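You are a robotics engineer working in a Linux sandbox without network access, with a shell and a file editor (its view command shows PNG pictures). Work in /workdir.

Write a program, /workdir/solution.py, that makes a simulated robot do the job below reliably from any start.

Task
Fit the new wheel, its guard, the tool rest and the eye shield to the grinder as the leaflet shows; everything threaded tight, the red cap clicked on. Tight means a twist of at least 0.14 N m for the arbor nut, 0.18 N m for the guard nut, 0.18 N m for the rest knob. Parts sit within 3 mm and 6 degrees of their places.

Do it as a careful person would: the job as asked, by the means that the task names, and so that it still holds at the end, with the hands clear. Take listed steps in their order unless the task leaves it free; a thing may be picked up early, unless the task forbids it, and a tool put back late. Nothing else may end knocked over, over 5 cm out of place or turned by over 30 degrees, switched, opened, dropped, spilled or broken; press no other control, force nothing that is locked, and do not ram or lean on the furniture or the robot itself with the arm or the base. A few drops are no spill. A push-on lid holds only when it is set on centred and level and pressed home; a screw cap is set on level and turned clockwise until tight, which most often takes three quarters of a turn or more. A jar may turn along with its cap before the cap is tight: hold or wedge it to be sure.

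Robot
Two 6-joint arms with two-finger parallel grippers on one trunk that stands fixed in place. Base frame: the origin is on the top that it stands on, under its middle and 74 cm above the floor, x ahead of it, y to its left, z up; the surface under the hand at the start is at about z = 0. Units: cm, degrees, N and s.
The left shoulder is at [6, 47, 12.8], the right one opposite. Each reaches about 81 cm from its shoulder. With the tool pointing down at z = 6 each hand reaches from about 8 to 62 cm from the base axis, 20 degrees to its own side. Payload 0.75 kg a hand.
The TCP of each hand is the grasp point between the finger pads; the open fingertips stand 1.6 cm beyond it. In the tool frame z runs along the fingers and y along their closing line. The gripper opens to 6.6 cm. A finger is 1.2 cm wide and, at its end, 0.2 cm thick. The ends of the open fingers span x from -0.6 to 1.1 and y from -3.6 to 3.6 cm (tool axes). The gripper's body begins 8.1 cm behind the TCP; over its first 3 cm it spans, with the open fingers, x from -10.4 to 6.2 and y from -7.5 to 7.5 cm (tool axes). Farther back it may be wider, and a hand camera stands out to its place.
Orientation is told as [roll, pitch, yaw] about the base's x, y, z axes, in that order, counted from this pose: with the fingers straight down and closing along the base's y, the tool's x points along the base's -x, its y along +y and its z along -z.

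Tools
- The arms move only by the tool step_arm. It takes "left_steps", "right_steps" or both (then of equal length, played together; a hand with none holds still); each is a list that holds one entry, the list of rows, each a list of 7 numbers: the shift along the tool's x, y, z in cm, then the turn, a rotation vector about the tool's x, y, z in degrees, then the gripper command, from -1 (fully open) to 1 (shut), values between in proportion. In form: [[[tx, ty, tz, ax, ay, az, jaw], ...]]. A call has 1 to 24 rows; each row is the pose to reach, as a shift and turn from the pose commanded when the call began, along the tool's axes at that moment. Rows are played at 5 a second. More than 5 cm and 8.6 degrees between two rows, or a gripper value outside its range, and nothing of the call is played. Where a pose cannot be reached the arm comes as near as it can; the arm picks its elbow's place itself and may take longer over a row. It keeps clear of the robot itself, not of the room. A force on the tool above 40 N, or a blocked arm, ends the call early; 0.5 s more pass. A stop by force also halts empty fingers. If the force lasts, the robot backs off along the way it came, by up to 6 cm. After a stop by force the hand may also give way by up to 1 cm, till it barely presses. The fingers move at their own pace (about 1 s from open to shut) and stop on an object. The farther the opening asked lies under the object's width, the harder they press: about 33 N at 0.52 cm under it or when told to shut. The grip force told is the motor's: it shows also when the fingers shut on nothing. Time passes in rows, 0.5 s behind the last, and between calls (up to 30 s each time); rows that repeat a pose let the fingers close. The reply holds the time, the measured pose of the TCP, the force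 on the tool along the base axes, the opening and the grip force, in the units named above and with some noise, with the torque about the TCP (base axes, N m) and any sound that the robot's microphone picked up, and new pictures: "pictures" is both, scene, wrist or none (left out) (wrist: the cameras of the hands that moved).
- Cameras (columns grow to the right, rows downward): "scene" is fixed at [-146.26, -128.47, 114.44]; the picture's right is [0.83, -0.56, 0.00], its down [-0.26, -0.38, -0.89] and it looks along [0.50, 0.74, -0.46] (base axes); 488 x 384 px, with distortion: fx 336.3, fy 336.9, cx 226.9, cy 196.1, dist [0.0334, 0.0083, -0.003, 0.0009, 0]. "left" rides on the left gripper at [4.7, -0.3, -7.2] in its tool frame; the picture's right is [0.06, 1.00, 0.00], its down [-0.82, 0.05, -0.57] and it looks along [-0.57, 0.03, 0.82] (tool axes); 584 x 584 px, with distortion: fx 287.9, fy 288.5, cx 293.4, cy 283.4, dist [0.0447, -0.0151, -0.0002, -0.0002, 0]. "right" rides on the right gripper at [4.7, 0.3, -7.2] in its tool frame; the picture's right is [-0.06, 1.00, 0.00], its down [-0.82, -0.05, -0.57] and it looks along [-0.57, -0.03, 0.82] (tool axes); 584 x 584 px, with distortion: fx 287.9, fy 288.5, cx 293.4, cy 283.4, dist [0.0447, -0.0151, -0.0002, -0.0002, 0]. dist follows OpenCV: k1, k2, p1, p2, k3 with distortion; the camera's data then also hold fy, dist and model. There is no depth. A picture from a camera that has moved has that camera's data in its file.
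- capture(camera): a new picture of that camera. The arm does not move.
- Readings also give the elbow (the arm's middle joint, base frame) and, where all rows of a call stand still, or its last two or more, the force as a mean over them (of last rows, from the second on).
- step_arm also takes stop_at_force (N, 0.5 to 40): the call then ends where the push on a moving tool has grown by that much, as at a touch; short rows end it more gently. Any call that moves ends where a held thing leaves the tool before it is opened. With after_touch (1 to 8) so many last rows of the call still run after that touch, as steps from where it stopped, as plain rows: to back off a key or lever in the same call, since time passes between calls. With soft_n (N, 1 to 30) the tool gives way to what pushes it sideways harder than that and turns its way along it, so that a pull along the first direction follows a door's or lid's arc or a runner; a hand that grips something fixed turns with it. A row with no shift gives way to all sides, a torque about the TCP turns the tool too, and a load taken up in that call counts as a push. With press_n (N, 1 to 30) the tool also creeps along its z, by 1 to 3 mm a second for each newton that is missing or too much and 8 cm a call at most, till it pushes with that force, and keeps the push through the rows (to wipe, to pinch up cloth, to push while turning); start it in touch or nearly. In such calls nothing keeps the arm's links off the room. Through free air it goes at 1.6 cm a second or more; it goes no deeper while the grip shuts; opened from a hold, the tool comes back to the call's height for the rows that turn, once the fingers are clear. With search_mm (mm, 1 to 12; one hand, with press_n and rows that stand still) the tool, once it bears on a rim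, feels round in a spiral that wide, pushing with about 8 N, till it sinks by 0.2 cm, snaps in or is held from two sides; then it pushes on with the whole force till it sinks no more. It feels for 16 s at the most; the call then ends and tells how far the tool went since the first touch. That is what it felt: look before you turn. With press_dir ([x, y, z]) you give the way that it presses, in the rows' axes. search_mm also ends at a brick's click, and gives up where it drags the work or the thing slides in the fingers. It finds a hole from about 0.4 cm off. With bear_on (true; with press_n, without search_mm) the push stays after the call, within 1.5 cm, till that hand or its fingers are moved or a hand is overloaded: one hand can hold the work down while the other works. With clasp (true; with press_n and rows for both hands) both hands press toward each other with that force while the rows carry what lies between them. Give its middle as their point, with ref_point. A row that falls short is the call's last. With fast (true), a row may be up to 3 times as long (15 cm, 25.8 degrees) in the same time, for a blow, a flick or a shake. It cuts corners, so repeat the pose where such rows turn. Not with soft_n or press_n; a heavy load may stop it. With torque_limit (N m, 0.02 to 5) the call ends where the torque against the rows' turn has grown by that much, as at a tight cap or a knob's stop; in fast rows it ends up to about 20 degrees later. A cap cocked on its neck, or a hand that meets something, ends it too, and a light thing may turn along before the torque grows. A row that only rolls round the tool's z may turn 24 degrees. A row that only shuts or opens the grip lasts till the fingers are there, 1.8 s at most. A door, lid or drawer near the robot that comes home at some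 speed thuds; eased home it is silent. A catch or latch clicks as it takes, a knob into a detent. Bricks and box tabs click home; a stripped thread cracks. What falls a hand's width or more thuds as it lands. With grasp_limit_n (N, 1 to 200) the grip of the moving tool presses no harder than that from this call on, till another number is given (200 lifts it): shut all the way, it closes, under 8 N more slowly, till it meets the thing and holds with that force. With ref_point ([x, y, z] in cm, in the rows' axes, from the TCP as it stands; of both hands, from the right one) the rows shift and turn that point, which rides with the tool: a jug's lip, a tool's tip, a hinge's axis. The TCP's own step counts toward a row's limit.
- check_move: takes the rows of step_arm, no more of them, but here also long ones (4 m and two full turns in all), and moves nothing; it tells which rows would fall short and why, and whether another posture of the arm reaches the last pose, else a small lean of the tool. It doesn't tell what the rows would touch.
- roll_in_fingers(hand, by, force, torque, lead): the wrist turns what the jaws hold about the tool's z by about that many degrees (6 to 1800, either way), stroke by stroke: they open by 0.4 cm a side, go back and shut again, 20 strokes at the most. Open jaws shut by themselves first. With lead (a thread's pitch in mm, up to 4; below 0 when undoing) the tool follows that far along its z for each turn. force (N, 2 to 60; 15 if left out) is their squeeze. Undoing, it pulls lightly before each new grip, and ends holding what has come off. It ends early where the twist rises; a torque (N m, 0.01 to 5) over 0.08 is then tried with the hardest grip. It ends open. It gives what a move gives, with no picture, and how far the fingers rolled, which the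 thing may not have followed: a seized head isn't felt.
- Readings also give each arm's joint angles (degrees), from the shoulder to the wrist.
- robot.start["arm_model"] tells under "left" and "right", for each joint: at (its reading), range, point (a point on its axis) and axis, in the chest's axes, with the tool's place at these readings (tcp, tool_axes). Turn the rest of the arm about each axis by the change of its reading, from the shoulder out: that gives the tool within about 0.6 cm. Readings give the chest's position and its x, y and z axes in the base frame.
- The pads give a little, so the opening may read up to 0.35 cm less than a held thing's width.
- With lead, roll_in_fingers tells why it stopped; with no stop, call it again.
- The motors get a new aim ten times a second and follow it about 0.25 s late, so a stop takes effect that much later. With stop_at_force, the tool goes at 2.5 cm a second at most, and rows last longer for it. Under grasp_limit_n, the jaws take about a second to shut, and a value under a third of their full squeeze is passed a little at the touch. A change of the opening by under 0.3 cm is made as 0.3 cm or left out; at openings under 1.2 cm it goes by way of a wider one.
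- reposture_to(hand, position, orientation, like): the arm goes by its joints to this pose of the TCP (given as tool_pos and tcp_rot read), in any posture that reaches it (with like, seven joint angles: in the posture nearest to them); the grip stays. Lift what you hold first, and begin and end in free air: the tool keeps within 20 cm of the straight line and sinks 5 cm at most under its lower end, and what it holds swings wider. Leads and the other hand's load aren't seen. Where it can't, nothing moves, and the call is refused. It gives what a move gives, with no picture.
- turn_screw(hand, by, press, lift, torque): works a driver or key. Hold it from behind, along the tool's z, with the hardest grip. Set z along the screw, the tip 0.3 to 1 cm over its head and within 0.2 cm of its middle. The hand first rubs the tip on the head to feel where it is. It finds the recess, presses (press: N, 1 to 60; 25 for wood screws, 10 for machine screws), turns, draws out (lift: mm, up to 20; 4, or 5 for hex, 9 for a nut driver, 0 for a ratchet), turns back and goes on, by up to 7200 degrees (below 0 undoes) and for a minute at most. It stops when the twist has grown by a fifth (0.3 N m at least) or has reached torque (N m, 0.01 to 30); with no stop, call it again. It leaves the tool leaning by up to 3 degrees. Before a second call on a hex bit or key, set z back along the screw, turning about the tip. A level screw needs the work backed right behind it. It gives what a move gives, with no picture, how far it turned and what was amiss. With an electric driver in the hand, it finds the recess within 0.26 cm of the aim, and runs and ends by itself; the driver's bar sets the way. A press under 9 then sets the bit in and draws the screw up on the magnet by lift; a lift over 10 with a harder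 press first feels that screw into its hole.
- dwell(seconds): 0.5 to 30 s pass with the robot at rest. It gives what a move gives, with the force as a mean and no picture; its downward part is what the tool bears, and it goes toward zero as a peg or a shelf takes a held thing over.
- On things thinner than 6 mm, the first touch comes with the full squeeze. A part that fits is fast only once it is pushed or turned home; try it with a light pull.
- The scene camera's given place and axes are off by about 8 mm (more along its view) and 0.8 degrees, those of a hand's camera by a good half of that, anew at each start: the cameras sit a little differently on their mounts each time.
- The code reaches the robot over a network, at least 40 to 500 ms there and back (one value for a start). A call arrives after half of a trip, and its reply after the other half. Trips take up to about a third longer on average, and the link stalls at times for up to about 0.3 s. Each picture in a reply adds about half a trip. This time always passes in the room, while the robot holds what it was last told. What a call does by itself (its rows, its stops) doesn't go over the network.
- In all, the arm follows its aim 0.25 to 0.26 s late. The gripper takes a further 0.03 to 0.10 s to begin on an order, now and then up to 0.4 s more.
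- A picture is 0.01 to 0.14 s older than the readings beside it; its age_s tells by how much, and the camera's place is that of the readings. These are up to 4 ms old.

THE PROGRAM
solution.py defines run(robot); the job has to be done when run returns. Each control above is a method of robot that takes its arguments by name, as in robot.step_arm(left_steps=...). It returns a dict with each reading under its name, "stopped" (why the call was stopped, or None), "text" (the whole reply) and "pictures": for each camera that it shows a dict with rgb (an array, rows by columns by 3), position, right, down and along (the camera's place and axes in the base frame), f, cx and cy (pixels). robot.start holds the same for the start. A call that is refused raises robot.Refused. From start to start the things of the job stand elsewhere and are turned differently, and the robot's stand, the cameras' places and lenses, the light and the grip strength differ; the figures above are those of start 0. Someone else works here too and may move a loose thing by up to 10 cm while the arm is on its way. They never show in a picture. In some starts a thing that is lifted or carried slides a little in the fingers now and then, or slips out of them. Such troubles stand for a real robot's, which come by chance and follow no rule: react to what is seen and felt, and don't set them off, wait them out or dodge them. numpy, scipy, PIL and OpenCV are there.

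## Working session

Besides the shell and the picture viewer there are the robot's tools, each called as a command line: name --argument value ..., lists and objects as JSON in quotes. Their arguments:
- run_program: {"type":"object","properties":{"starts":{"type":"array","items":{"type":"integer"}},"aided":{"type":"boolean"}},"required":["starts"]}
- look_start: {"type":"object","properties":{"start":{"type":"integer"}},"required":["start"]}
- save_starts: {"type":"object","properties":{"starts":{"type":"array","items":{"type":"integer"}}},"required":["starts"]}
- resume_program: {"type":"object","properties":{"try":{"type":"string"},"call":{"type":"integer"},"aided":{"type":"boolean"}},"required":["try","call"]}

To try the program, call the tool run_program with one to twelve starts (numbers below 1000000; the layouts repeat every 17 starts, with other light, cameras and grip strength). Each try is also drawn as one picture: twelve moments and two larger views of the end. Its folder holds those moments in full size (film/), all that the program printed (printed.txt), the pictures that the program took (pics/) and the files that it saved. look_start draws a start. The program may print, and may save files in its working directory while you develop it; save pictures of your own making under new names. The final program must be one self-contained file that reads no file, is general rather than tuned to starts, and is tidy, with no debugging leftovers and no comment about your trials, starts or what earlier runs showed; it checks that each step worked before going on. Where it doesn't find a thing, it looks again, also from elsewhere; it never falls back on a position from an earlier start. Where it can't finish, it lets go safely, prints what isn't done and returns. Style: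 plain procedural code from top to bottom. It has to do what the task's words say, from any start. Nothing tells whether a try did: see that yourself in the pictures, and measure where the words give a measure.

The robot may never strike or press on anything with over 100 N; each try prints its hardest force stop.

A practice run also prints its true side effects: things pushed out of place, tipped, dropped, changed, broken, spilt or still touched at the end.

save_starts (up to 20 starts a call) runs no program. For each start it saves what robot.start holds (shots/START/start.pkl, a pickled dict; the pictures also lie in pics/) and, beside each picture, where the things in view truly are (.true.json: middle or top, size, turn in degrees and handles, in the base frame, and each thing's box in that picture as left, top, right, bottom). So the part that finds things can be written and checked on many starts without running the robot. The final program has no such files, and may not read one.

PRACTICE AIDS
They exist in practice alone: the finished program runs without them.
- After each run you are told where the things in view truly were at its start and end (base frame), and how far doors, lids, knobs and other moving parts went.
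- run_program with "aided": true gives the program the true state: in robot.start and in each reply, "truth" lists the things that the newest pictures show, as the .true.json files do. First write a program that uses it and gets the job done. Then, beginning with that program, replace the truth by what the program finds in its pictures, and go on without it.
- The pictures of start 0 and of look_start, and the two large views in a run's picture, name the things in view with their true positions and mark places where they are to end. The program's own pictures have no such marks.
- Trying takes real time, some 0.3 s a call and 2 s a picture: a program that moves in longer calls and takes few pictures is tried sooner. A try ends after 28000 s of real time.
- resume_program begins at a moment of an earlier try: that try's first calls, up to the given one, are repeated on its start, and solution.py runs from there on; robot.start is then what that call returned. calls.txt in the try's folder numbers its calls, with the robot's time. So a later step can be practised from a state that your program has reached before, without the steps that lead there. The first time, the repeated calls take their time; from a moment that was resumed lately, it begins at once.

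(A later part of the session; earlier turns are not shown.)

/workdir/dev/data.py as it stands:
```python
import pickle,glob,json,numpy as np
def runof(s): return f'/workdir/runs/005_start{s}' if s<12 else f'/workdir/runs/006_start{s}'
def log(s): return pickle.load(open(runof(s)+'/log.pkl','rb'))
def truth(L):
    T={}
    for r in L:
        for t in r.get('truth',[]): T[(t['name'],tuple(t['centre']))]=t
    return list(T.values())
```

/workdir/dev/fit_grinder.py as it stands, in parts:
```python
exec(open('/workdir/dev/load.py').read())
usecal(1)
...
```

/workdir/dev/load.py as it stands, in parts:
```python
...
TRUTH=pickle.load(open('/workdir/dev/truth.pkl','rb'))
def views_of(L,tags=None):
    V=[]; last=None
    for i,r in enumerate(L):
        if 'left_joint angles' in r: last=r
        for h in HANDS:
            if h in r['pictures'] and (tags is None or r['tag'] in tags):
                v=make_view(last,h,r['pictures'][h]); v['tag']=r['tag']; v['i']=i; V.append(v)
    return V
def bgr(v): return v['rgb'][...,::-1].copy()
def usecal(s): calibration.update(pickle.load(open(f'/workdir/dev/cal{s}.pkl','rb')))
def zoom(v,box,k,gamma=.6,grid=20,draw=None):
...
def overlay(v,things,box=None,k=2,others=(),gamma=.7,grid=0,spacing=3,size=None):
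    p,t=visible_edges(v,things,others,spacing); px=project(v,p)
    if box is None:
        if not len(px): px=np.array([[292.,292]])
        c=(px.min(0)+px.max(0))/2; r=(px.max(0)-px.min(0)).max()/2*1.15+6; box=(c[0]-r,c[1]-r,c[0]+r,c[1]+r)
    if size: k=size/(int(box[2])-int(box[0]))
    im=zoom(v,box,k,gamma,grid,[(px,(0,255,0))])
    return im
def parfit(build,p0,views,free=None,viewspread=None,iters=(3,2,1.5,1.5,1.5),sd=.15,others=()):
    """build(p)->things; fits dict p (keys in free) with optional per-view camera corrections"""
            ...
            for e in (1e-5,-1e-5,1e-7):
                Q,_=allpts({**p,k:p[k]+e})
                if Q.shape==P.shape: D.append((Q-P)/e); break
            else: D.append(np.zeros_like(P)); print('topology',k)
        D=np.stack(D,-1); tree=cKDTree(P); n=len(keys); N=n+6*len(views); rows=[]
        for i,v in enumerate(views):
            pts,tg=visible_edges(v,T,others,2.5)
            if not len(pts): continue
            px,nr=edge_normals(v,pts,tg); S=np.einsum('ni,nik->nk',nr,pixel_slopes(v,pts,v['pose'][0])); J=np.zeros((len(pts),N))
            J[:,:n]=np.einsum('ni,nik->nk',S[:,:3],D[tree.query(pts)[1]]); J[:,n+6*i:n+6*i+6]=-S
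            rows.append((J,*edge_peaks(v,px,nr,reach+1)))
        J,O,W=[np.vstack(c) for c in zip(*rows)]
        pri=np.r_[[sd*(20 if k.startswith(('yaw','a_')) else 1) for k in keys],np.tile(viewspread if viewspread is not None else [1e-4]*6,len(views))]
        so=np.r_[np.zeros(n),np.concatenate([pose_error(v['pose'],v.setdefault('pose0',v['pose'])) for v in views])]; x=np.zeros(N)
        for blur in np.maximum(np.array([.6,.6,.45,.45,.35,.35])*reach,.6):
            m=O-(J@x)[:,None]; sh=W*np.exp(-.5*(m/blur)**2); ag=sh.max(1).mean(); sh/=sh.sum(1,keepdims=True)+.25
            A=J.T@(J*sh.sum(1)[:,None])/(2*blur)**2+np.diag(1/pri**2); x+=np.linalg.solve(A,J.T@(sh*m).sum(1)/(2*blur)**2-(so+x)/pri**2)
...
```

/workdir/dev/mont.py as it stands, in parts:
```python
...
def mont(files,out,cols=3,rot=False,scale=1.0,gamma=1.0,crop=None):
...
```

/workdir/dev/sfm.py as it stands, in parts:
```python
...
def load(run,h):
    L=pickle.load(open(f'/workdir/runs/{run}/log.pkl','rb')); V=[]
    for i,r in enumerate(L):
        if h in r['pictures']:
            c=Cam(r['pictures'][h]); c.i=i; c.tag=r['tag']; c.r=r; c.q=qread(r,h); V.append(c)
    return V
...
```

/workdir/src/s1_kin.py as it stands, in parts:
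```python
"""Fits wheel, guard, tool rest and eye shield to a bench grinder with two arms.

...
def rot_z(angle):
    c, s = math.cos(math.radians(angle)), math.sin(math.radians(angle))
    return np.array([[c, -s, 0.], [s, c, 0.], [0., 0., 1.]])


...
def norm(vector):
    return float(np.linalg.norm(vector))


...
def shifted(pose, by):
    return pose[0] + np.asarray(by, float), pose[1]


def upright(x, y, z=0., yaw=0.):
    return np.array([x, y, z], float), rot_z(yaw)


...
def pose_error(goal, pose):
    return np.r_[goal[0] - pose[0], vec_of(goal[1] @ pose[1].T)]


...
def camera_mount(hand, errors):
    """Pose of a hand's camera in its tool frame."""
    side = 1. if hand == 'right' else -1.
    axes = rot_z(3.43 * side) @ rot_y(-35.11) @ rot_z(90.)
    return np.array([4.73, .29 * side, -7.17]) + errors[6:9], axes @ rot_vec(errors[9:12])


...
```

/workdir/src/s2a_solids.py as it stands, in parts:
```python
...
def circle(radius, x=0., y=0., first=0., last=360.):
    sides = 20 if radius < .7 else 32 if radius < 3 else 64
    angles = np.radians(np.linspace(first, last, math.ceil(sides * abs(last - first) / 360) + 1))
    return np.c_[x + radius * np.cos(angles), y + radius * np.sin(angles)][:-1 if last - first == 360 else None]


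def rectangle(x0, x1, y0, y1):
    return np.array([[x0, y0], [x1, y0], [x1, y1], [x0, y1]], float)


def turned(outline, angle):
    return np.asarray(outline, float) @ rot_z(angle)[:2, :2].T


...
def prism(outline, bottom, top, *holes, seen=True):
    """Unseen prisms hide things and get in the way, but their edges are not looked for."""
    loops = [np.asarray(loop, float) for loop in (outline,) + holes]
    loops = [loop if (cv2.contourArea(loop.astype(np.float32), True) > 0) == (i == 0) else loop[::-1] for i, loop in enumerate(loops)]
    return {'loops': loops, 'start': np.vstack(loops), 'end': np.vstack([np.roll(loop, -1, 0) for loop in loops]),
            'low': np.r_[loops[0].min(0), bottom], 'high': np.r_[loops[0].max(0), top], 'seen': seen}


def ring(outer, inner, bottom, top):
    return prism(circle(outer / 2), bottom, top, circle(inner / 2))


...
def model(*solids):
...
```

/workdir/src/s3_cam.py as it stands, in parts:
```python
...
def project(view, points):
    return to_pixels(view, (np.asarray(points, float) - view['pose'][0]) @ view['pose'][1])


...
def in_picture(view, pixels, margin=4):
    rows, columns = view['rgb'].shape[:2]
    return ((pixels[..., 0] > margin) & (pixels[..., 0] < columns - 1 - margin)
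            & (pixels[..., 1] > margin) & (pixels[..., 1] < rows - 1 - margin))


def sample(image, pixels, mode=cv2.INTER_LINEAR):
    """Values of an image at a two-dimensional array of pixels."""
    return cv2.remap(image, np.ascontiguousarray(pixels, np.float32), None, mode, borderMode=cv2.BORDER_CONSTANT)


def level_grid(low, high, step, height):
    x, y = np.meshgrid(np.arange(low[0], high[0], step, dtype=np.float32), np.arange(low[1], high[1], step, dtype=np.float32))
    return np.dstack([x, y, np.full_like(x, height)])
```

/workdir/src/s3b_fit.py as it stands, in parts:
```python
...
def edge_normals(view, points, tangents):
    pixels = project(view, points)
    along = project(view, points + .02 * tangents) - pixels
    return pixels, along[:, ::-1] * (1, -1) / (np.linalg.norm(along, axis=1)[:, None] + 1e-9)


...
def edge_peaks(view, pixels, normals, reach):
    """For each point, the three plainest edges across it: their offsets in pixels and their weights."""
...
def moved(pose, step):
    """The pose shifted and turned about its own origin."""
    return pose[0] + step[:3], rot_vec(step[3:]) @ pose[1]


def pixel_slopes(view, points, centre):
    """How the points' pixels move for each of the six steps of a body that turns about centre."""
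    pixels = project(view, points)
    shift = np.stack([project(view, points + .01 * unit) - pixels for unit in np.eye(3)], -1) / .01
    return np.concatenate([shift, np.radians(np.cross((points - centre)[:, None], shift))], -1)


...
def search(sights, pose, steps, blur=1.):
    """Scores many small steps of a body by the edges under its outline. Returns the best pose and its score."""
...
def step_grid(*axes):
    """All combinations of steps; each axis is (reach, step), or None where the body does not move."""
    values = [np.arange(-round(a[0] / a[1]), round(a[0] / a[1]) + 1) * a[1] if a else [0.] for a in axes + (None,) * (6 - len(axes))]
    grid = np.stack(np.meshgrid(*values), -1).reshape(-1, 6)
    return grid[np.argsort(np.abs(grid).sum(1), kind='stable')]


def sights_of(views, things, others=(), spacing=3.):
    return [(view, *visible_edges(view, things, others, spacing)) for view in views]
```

View /tmp/m.png

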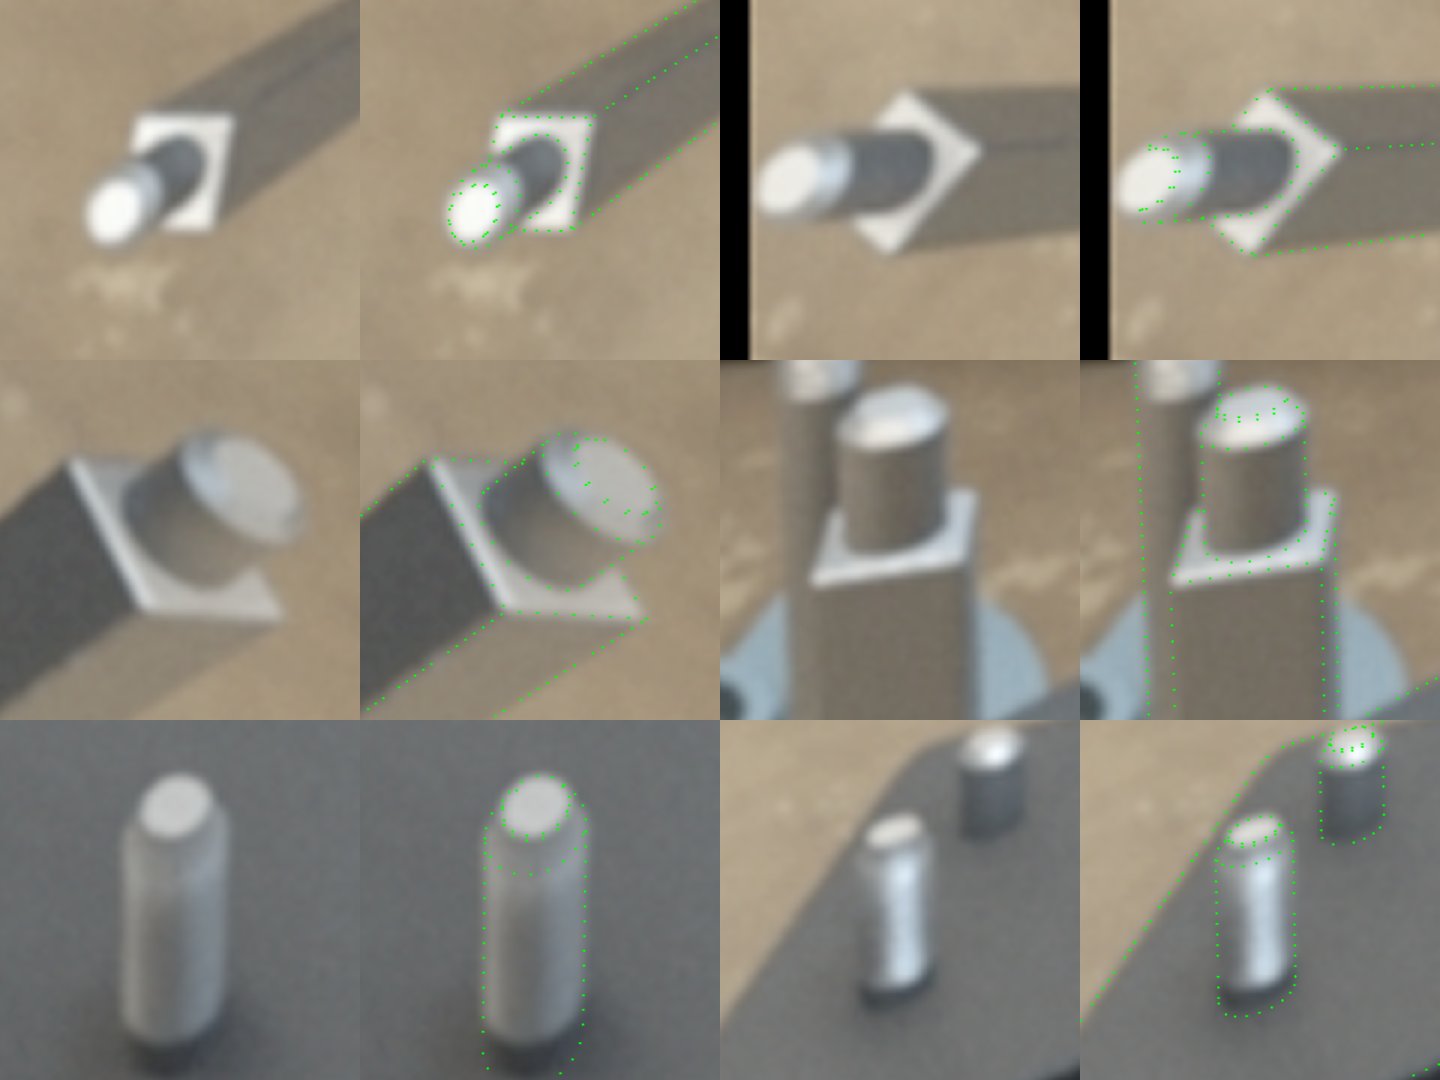

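View /tmp/m2.png

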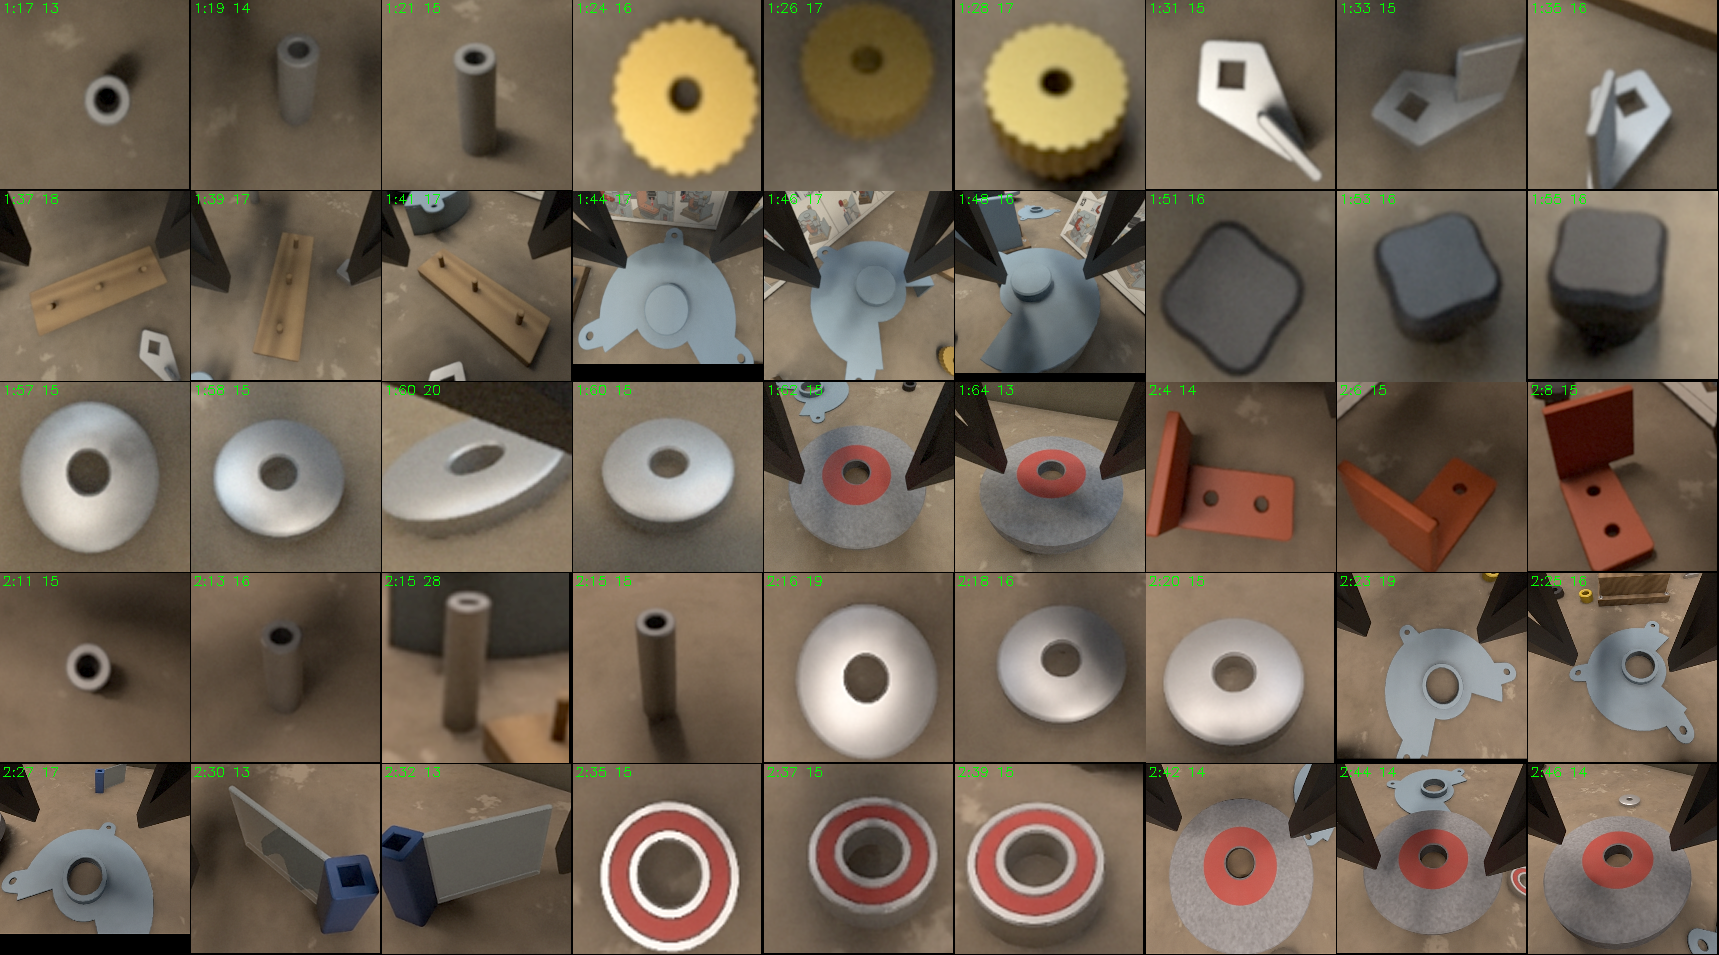

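```bash
cd /workdir && cat > /tmp/a.py <<'E'
exec(open('/workdir/dev/load.py').read())
def ortho(s,name,i,z,R,n=520):
    usecal(s); L=pickle.load(open(f'/workdir/runs/004_start{s}/log.pkl','rb'))
    v=[v for v in views_of(L) if v['i']==i][0]; t=[t for t in TRUTH[s] if t['name']==name][0]
    g=level_grid((-R,-R),(R,R),2*R/n,z)[::-1]@rot_z(t['yaw']).T+[*t['centre'][:2],0]
    im=(255*(sample(bgr(v),project(v,g),cv2.INTER_CUBIC)/255.)**.7).astype(np.uint8)
    st=1 if R<6 else 2
    for x in range(-int(R),int(R)+1):
        for y in range(-int(R),int(R)+1):
            if x%st==0 and y%st==0: cv2.circle(im,(int((x+R)*n/2/R),int((R-y)*n/2/R)),2 if x==y==0 else 1,(0,255,0),-1)
    cv2.putText(im,f'{name} z={z} R={R}',(2,12),0,.45,(0,255,0)); return im
mont([ortho(2,'guard back',23,.35,10),ortho(2,'guard back',25,.35,10),ortho(1,'guard hood',44,4.8,10),ortho(1,'guard hood',46,4.8,10),ortho(2,'tool rest',4,.5,4),ortho(1,'spark guard',31,.4,3),ortho(2,'eye shield',30,4.8,4),ortho(2,'eye shield',32,4.8,4),ortho(1,'rest knob',51,2.5,2)],'/tmp/m.png',3)
E
time python /tmp/a.py
```

```text
real	0m0.936s
user	0m0.962s
sys	0m0.164s
```

View /tmp/m.png

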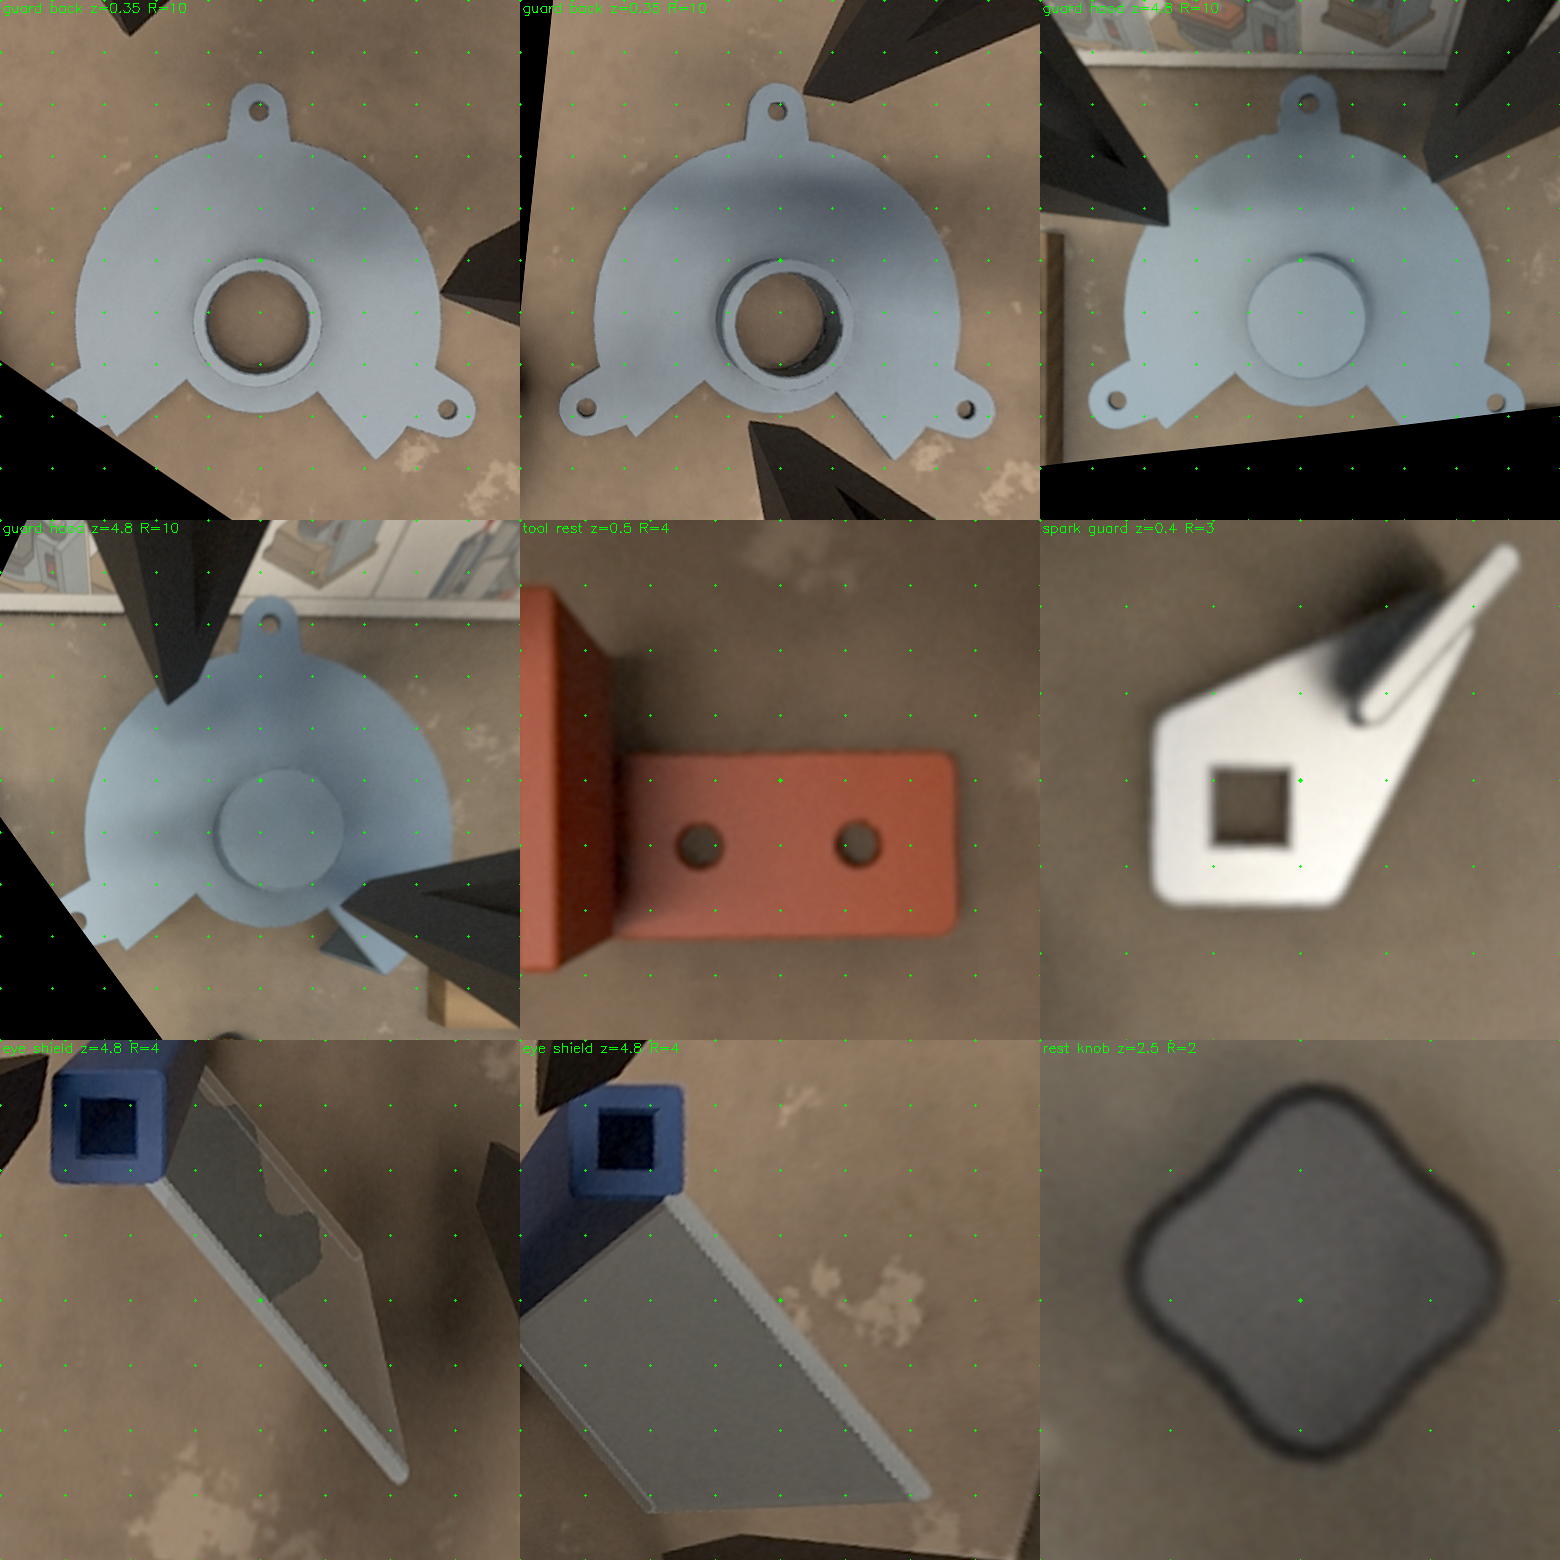

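```bash
cd /workdir && cat > dev/fit_parts.py <<'E'
exec(open('/workdir/dev/load.py').read())
LOG={}
def getviews(s,name):
    usecal(s)
    if s not in LOG: LOG[s]=views_of(pickle.load(open(f'/workdir/runs/004_start{s}/log.pkl','rb')))
    V=[dict(v) for v in LOG[s] if v['tag']==name]
    c=np.mean([v['pose'][0] for v in V],0)
    t=min([t for t in TRUTH[s] if t['name']==name],key=lambda t:norm(t['centre']-c))
    return V,t
ims=[]
def go(s,name,build,p,off=(0,0),free=None,yaw=True,show=(0,1,2)):
    V,t=getviews(s,name); o=rot_z(t['yaw'])@[*off,0]+t['centre']
    p=dict(x=o[0],y=o[1],yaw=t['yaw']+90,**p)
    B=lambda p:[(model(*build(p)),upright(p['x'],p['y'],t['foot_top_z'][0],p['yaw']))]
    T=B(p)
    for v in V:
        S=sights_of([v],T); ps,_=search(S,T[0][1],step_grid((.25,.03),(.25,.03))); v['pose']=shifted(v['pose'],T[0][1][0]-ps[0])
    print(name,end=' '); p=parfit(B,p,V,[k for k in p if yaw or k!='yaw'],[.08,.08,.05,.15,.15,.15],iters=(3,2,1.5,1.5)); T=B(p)
    for k in show: ims.append(overlay(V[k],T,size=330,spacing=2)[::-1,::-1])
def gplate(p,z0,z1,holes=()):
    S=[prism(np.vstack([circle(p['R'],0,0,p['a_0'],p['a_1']),circle(p['r'],0,0,p['a_1'],p['a_0']+360)]),z0,z1,*holes)]
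    for a in (0,115,-115): S.append(prism(lug(a,6,p['lw'],8.1,p['lr']),z0,z1,circle(p['h'],*turned([8.1,0],a))))
    return S
gp=dict(R=7,r=3.5,a_0=-140,a_1=130,lw=2.5,lr=1.05,h=.38)
go(2,'guard back',lambda p:gplate(p,0,p['t'],[circle(p['bi'])])+[ring(2*p['bo'],2*p['bi'],p['t'],p['bz'])],dict(gp,t=.35,bi=1.95,bo=2.4,bz=1.3),(0,-2.3))
go(1,'guard hood',lambda p:gplate(p,p['z0'],p['z1'])+[prism(circle(p['k']),p['z1'],p['kz']),prism(np.vstack([circle(p['R'],0,0,p['a_0'],p['a_1']),circle(p['wi'],0,0,p['a_1'],p['a_0'])]),0,p['z0'])],dict(gp,z0=4.5,z1=4.8,k=2.2,kz=6.1,wi=6.7),(.1,-2.1))
go(2,'tool rest',lambda p:[prism(rectangle(p['x0'],p['x1'],p['y0'],p['y1']),0,p['t'],circle(p['h']),circle(p['h'],0,p['d'])),prism(rectangle(p['x0'],p['x2'],p['y1'],p['y2']),p['z0'],p['z1'])],dict(x0=-1.4,x1=1.4,y0=-1.55,y1=3.65,t=.5,h=.37,d=2.4,x2=2.9,y2=4.15,z0=0.01,z1=5.2),(1.2,-.95))
go(1,'spark guard',lambda p:[prism([(-p['a'],p['a']),(-p['a'],-p['b']),(p['cx'],p['cy']),(p['dx'],p['dy']),(p['b'],p['a'])],0,p['t'],rectangle(-p['h'],p['h'],-p['h'],p['h'])),prism(turned(rectangle(p['f0'],p['f1'],-p['ft'],p['ft'])+[0,p['fo']],p['a_f']),p['t'],p['z'])],dict(a=1.12,b=1.0,cx=2.1,cy=-2.4,dx=2.4,dy=-2.1,t=.4,h=.46,f0=1.4,f1=3.3,ft=.15,fo=0,a_f=-42,z=4.2),(-.57,-.3))
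go(2,'eye shield',lambda p:[prism(rectangle(-p['a'],p['a'],-p['a'],p['a']),p['z0'],p['z1'],rectangle(-p['h'],p['h'],-p['h'],p['h'])),prism(turned(rectangle(p['f0'],p['f1'],-p['ft'],p['ft'])+[0,p['fo']],p['a_f']),p['p0'],p['p1'])],dict(a=.85,h=.46,z0=0.01,z1=4.8,f0=1.0,f1=7.0,ft=.15,fo=0,a_f=-140,p0=.01,p1=4.7),(-2.0,2.5),show=(0,1))
def knob(p):
    a=np.radians(np.arange(32)*11.25); r=p['r']+p['w']*np.cos(4*a)
    return [prism(np.c_[r*np.cos(a),r*np.sin(a)],p['z0'],p['z1']),prism(circle(p['n']),0,p['z0'])]
go(1,'rest knob',knob,dict(r=1.35,w=.13,z0=1.3,z1=2.45,n=.7))
R=lambda p:[ring(p['D'],p['d'],0,p['h'])]
go(1,'guard nut',lambda p:[ring(p['D'],p['d'],p['z0'],p['h']),ring(p['n'],p['d'],0,p['z0'])],dict(D=2.55,d=.66,z0=.7,h=1.6,n=1.3),yaw=False,show=(2,))
go(1,'guard sleeve',R,dict(D=1.3,d=.72,h=4.5),yaw=False,show=(2,))
go(2,'wheel flange',R,dict(D=4.4,d=1.3,h=.8),yaw=False,show=(2,))
go(2,'motor bearing',lambda p:R(p)+[ring(p['a'],p['b'],p['h'],p['h']+.01)],dict(D=3.5,d=1.6,h=1.1,a=3.0,b=2.1),yaw=False,show=(2,))
go(2,'new grinding wheel',lambda p:R(p)+[ring(p['a'],p['d'],p['h'],p['h']+.01)],dict(D=12.5,d=2.6,h=1.6,a=6.3),yaw=False,show=(2,))
go(1,'peg board',lambda p:[prism(rectangle(-p['a'],p['a'],-p['b'],p['b']),0,p['t'])]+[prism(circle(p['r'],0,k*p['d']),p['t'],p['z']) for k in(-1,0,1)],dict(a=1.8,b=6,t=1.2,r=.25,d=4,z=2.8),show=(2,))
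mont(ims,'/tmp/m.png',5)
E
time python dev/fit_parts.py
```

```text
guard back topology a_0
topology a_1
agree 0.73 x=35.92(?0.05) y=23.50(?0.05) yaw=-0.18 R=7.08 r=3.59 a_0=-139.64 a_1=129.87 lw=2.77 lr=1.08 h=0.38 t=0.26 bi=1.93 bo=2.37 bz=1.20
guard hood topology a_0
topology a_1
topology a_0
topology a_1
topology a_0
topology a_1
topology a_0
topology a_1
agree 0.472 x=43.61(?0.05) y=-43.60(?0.05) yaw=-0.45 R=7.09 r=3.61 a_0=-140.00 a_1=130.00 lw=2.73 lr=1.10 h=0.36 z0=4.73 z1=4.74 k=2.16 kz=5.92 wi=6.85
tool rest agree 0.735 x=40.51(?0.05) y=-42.47(?0.05) yaw=-2.39 x0=-1.39 x1=1.40 y0=-1.49 y1=3.75 t=0.70 h=0.35 d=2.41 x2=2.87 y2=4.22 z0=0.24(?0.05) z1=5.10
spark guard agree 0.602 x=30.72(?0.05) y=-62.41(?0.05) yaw=235.57 a=1.13 b=1.03 cx=2.13(?0.05) cy=-2.66 dx=2.61(?0.06) dy=-2.18(?0.10) t=0.05 h=0.47 f0=1.56 f1=3.78 ft=0.10 fo=-0.20 a_f=-39.10 z=3.94
eye shield agree 0.769 x=53.67(?0.06) y=29.03(?0.06) yaw=106.89 a=0.85 h=0.46 z0=-0.09(?0.07) z1=4.77(?0.05) f0=1.04 f1=7.11(?0.04) ft=0.16 fo=0.02 a_f=-140.16 p0=0.01(?0.07) p1=4.73(?0.05)
rest knob agree 0.775 x=20.89(?0.05) y=-38.45(?0.05) yaw=218.36 r=1.36 w=0.15 z0=1.59(?0.07) z1=2.31(?0.06) n=0.88
guard nut agree 0.829 x=12.25(?0.05) y=-64.02(?0.05) D=2.58 d=0.62 z0=0.77(?0.09) h=1.64(?0.08) n=1.30(?0.15)
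guard sleeve agree 0.407 x=43.52(?0.05) y=-71.12(?0.05) D=1.29 d=0.67 h=4.45
wheel flange agree 0.699 x=20.59(?0.05) y=22.99(?0.05) D=4.37 d=1.38 h=0.67
motor bearing agree 0.629 x=21.94(?0.05) y=38.11(?0.05) D=3.42 d=1.65 h=1.10 a=3.03 b=2.00
new grinding wheel agree 0.788 x=32.01(?0.05) y=39.43(?0.05) D=12.54 d=2.57 h=1.38 a=6.34
peg board agree 0.753 x=36.73(?0.05) y=-59.53(?0.05) yaw=-0.44 a=1.80 b=6.03 t=1.07 r=0.24 d=4.24 z=2.59
real	0m6.053s
user	0m8.819s
sys	0m0.404s
```

View /tmp/m.png

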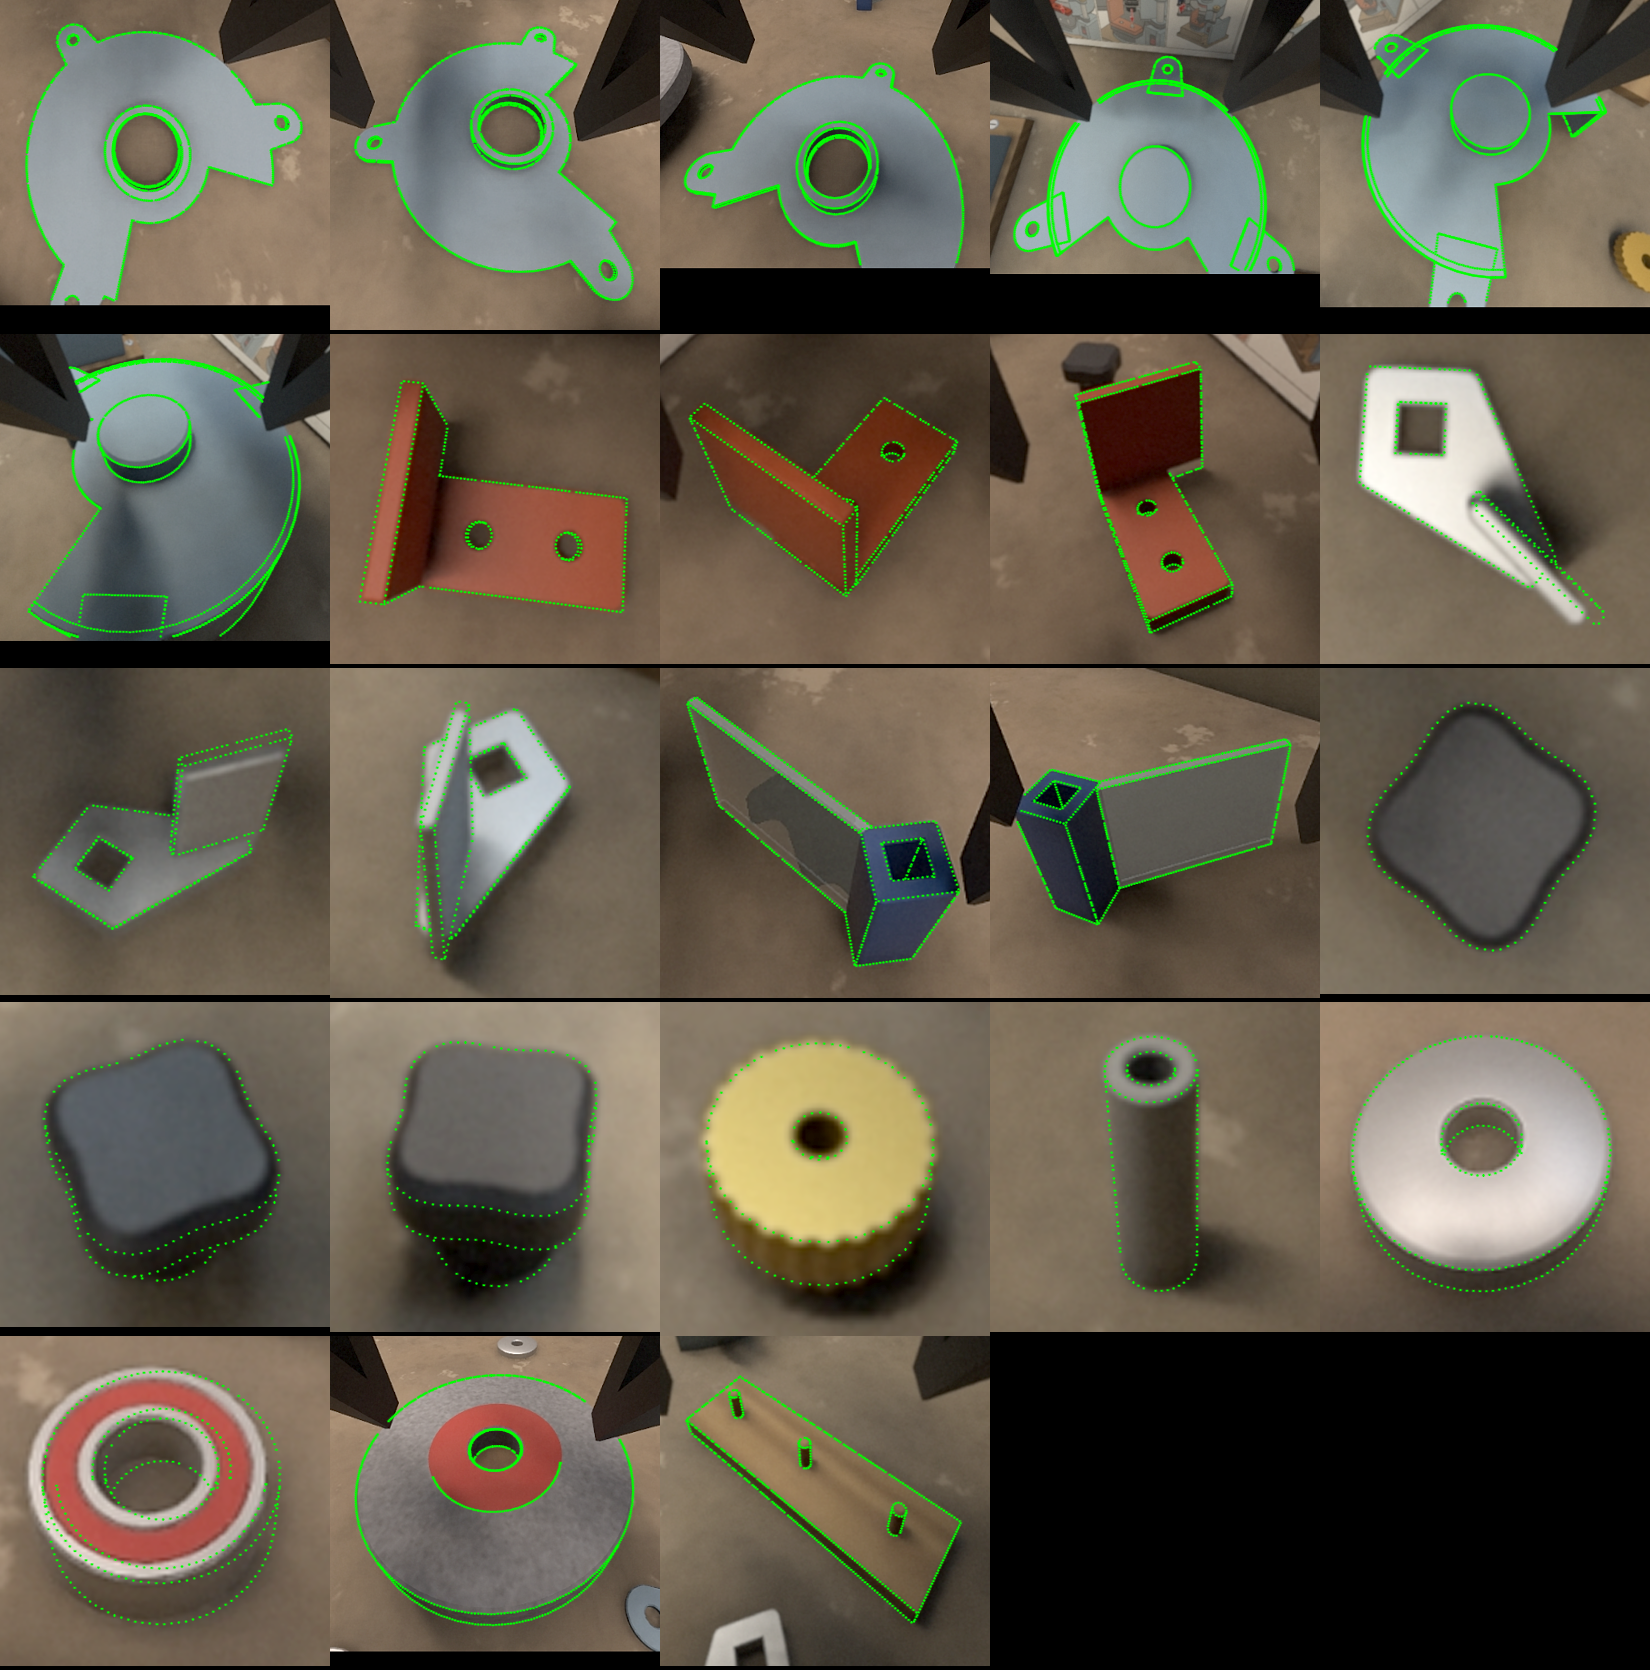

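```bash
cd /workdir && cat > dev/fit_finger.py <<'E'
exec(open('/workdir/dev/load.py').read())
Z=np.array([1.52,.5,-.6,-1.8,-3.,-4.2])
near=np.interp(-Z,-FINGER[:,0],FINGER[:,2]); outer=np.interp(-Z,-FINGER[:,0],FINGER[:,4])
th=np.r_[near,outer,-.1,0,-2.3,.66,1.52,1.52,0.]
def pts(th,w):
    P=[];T=[]
    zt=Z.copy(); zt[0]=th[16]
    A=np.c_[th[:6],th[6:12],zt]; B=np.array([[th[12],th[13],th[17]],[th[14],th[15],-4.6]]); C=np.array([[th[0],th[18],th[16]],B[0]])
    for s in(-1,1):
        for line,n in((A,8),(B,30),(C,6)):
            for a,b in zip(line,line[1:]):
                u=((np.arange(n)+.5)/n)[:,None]
                if n==6: u=.2+.6*u
                P.append((a+(b-a)*u+[0,w/2,0])*[1,s,1]); T.append(np.tile((b-a)*[1,s,1]/norm(b-a),(n,1)))
    return np.vstack(P),np.vstack(T)
cams=[]
for s in range(17):
    usecal(s); V=views_of(loadlog(s),['survey'])
    for h in HANDS:
        vs=[v for v in V if v['hand']==h]; vs=[v for v in vs if v['opening']>6][:4]+[v for v in vs if v['opening']<6]
        cams.append(dict(s=s,h=h,V=vs,m=camera_mount(h,calibration[h]),m0=camera_mount(h,calibration[h])))
n=len(th); N=n+6*len(cams); th0=th.copy()
for reach in (12,8,5,3,2,1.5,1.5):
    rows=[]
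    for c,cam in enumerate(cams):
        for v in cam['V']:
            v['pose']=cam['m']; P,T=pts(th,v['opening']); D=np.stack([(pts(th+1e-4*e,v['opening'])[0]-P)/1e-4 for e in np.eye(n)],-1)
            px,nr=edge_normals(v,P,T); ok=in_picture(v,px,8)
            if v['opening']<3: ok&=np.tile(np.arange(76)<40,2)
            S=np.einsum('ni,nik->nk',nr,pixel_slopes(v,P,v['pose'][0])); J=np.zeros((len(P),N),np.float32)
            J[:,:n]=np.einsum('ni,nik->nk',S[:,:3],D); J[:,n+6*c:n+6*c+6]=-S; O,W=edge_peaks(v,px,nr,reach+1); rows.append((J[ok],O[ok],W[ok]))
    J,O,W=[np.vstack(c) for c in zip(*rows)]
    pri=np.r_[np.full(n,.15),np.tile([.1,.1,.1,.2,.2,.3],len(cams))]; so=np.r_[th-th0,np.concatenate([pose_error(c['m'],c['m0']) for c in cams])]; x=np.zeros(N)
    for blur in np.maximum(np.array([.6,.45,.35])*reach,.6):
        m=O-(J@x)[:,None]; sh=W*np.exp(-.5*(m/blur)**2); ag=sh.max(1).mean(); sh/=sh.sum(1,keepdims=True)+.25
        A=J.T@(J*sh.sum(1)[:,None].astype(np.float32))/(2*blur)**2+np.diag(1/pri**2); x+=np.linalg.solve(A,J.T@(sh*m).sum(1)/(2*blur)**2-(so+x)/pri**2)
    th=th+x[:n]
    for i,c in enumerate(cams): c['m']=moved(c['m'],x[n+6*i:n+6*i+6])
    print(reach,round(ag,3),np.sqrt((sh*m*m).sum()/sh.sum()).round(2))
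np.set_printoptions(precision=3); print(th)
E=np.array([pose_error(c['m'],c['m0']) for c in cams]); print('vs table',E.mean(0),E.std(0),np.abs(E).max(0))
E=np.array([pose_error(c['m'],camera_mount(c['h'],np.zeros(12))) for c in cams]); print('vs nominal',E.mean(0),E.std(0),np.abs(E).max(0))
ims=[]
for c in (cams[0],cams[15],cams[22]):
    for v in (c['V'][0],[v for v in c['V'] if 2<v['opening']<5][0]):
        v['pose']=c['m']; ims.append(zoom(v,(0,150,584,584),1,.6,0,[(project(v,pts(th,v['opening'])[0]),(0,255,0))]))
mont(ims,'/tmp/m.png',2)
E
time python dev/fit_finger.py
```

```text
12 0.893 2.79
8 0.894 1.81
5 0.894 0.96
3 0.868 0.5
2 0.813 0.39
1.5 0.784 0.37
1.5 0.783 0.37
[ 0.898  1.142  1.356  1.596  1.84   2.16  -0.05   0.389  0.884  1.417  1.945  2.304 -0.144 -0.002 -2.32   0.595  1.563  1.561  0.004]
vs table [ 0.002 -0.033 -0.008 -0.021 -0.002 -0.05 ] [0.06  0.056 0.06  0.097 0.081 0.22 ] [0.157 0.173 0.132 0.218 0.177 0.608]
vs nominal [ 0.12  -0.039 -0.08  -0.016 -0.087 -0.048] [0.242 0.279 0.396 0.269 0.259 0.227] [0.804 0.761 1.042 0.58  0.729 0.636]
real	0m15.438s
user	0m16.571s
sys	0m1.076s
```

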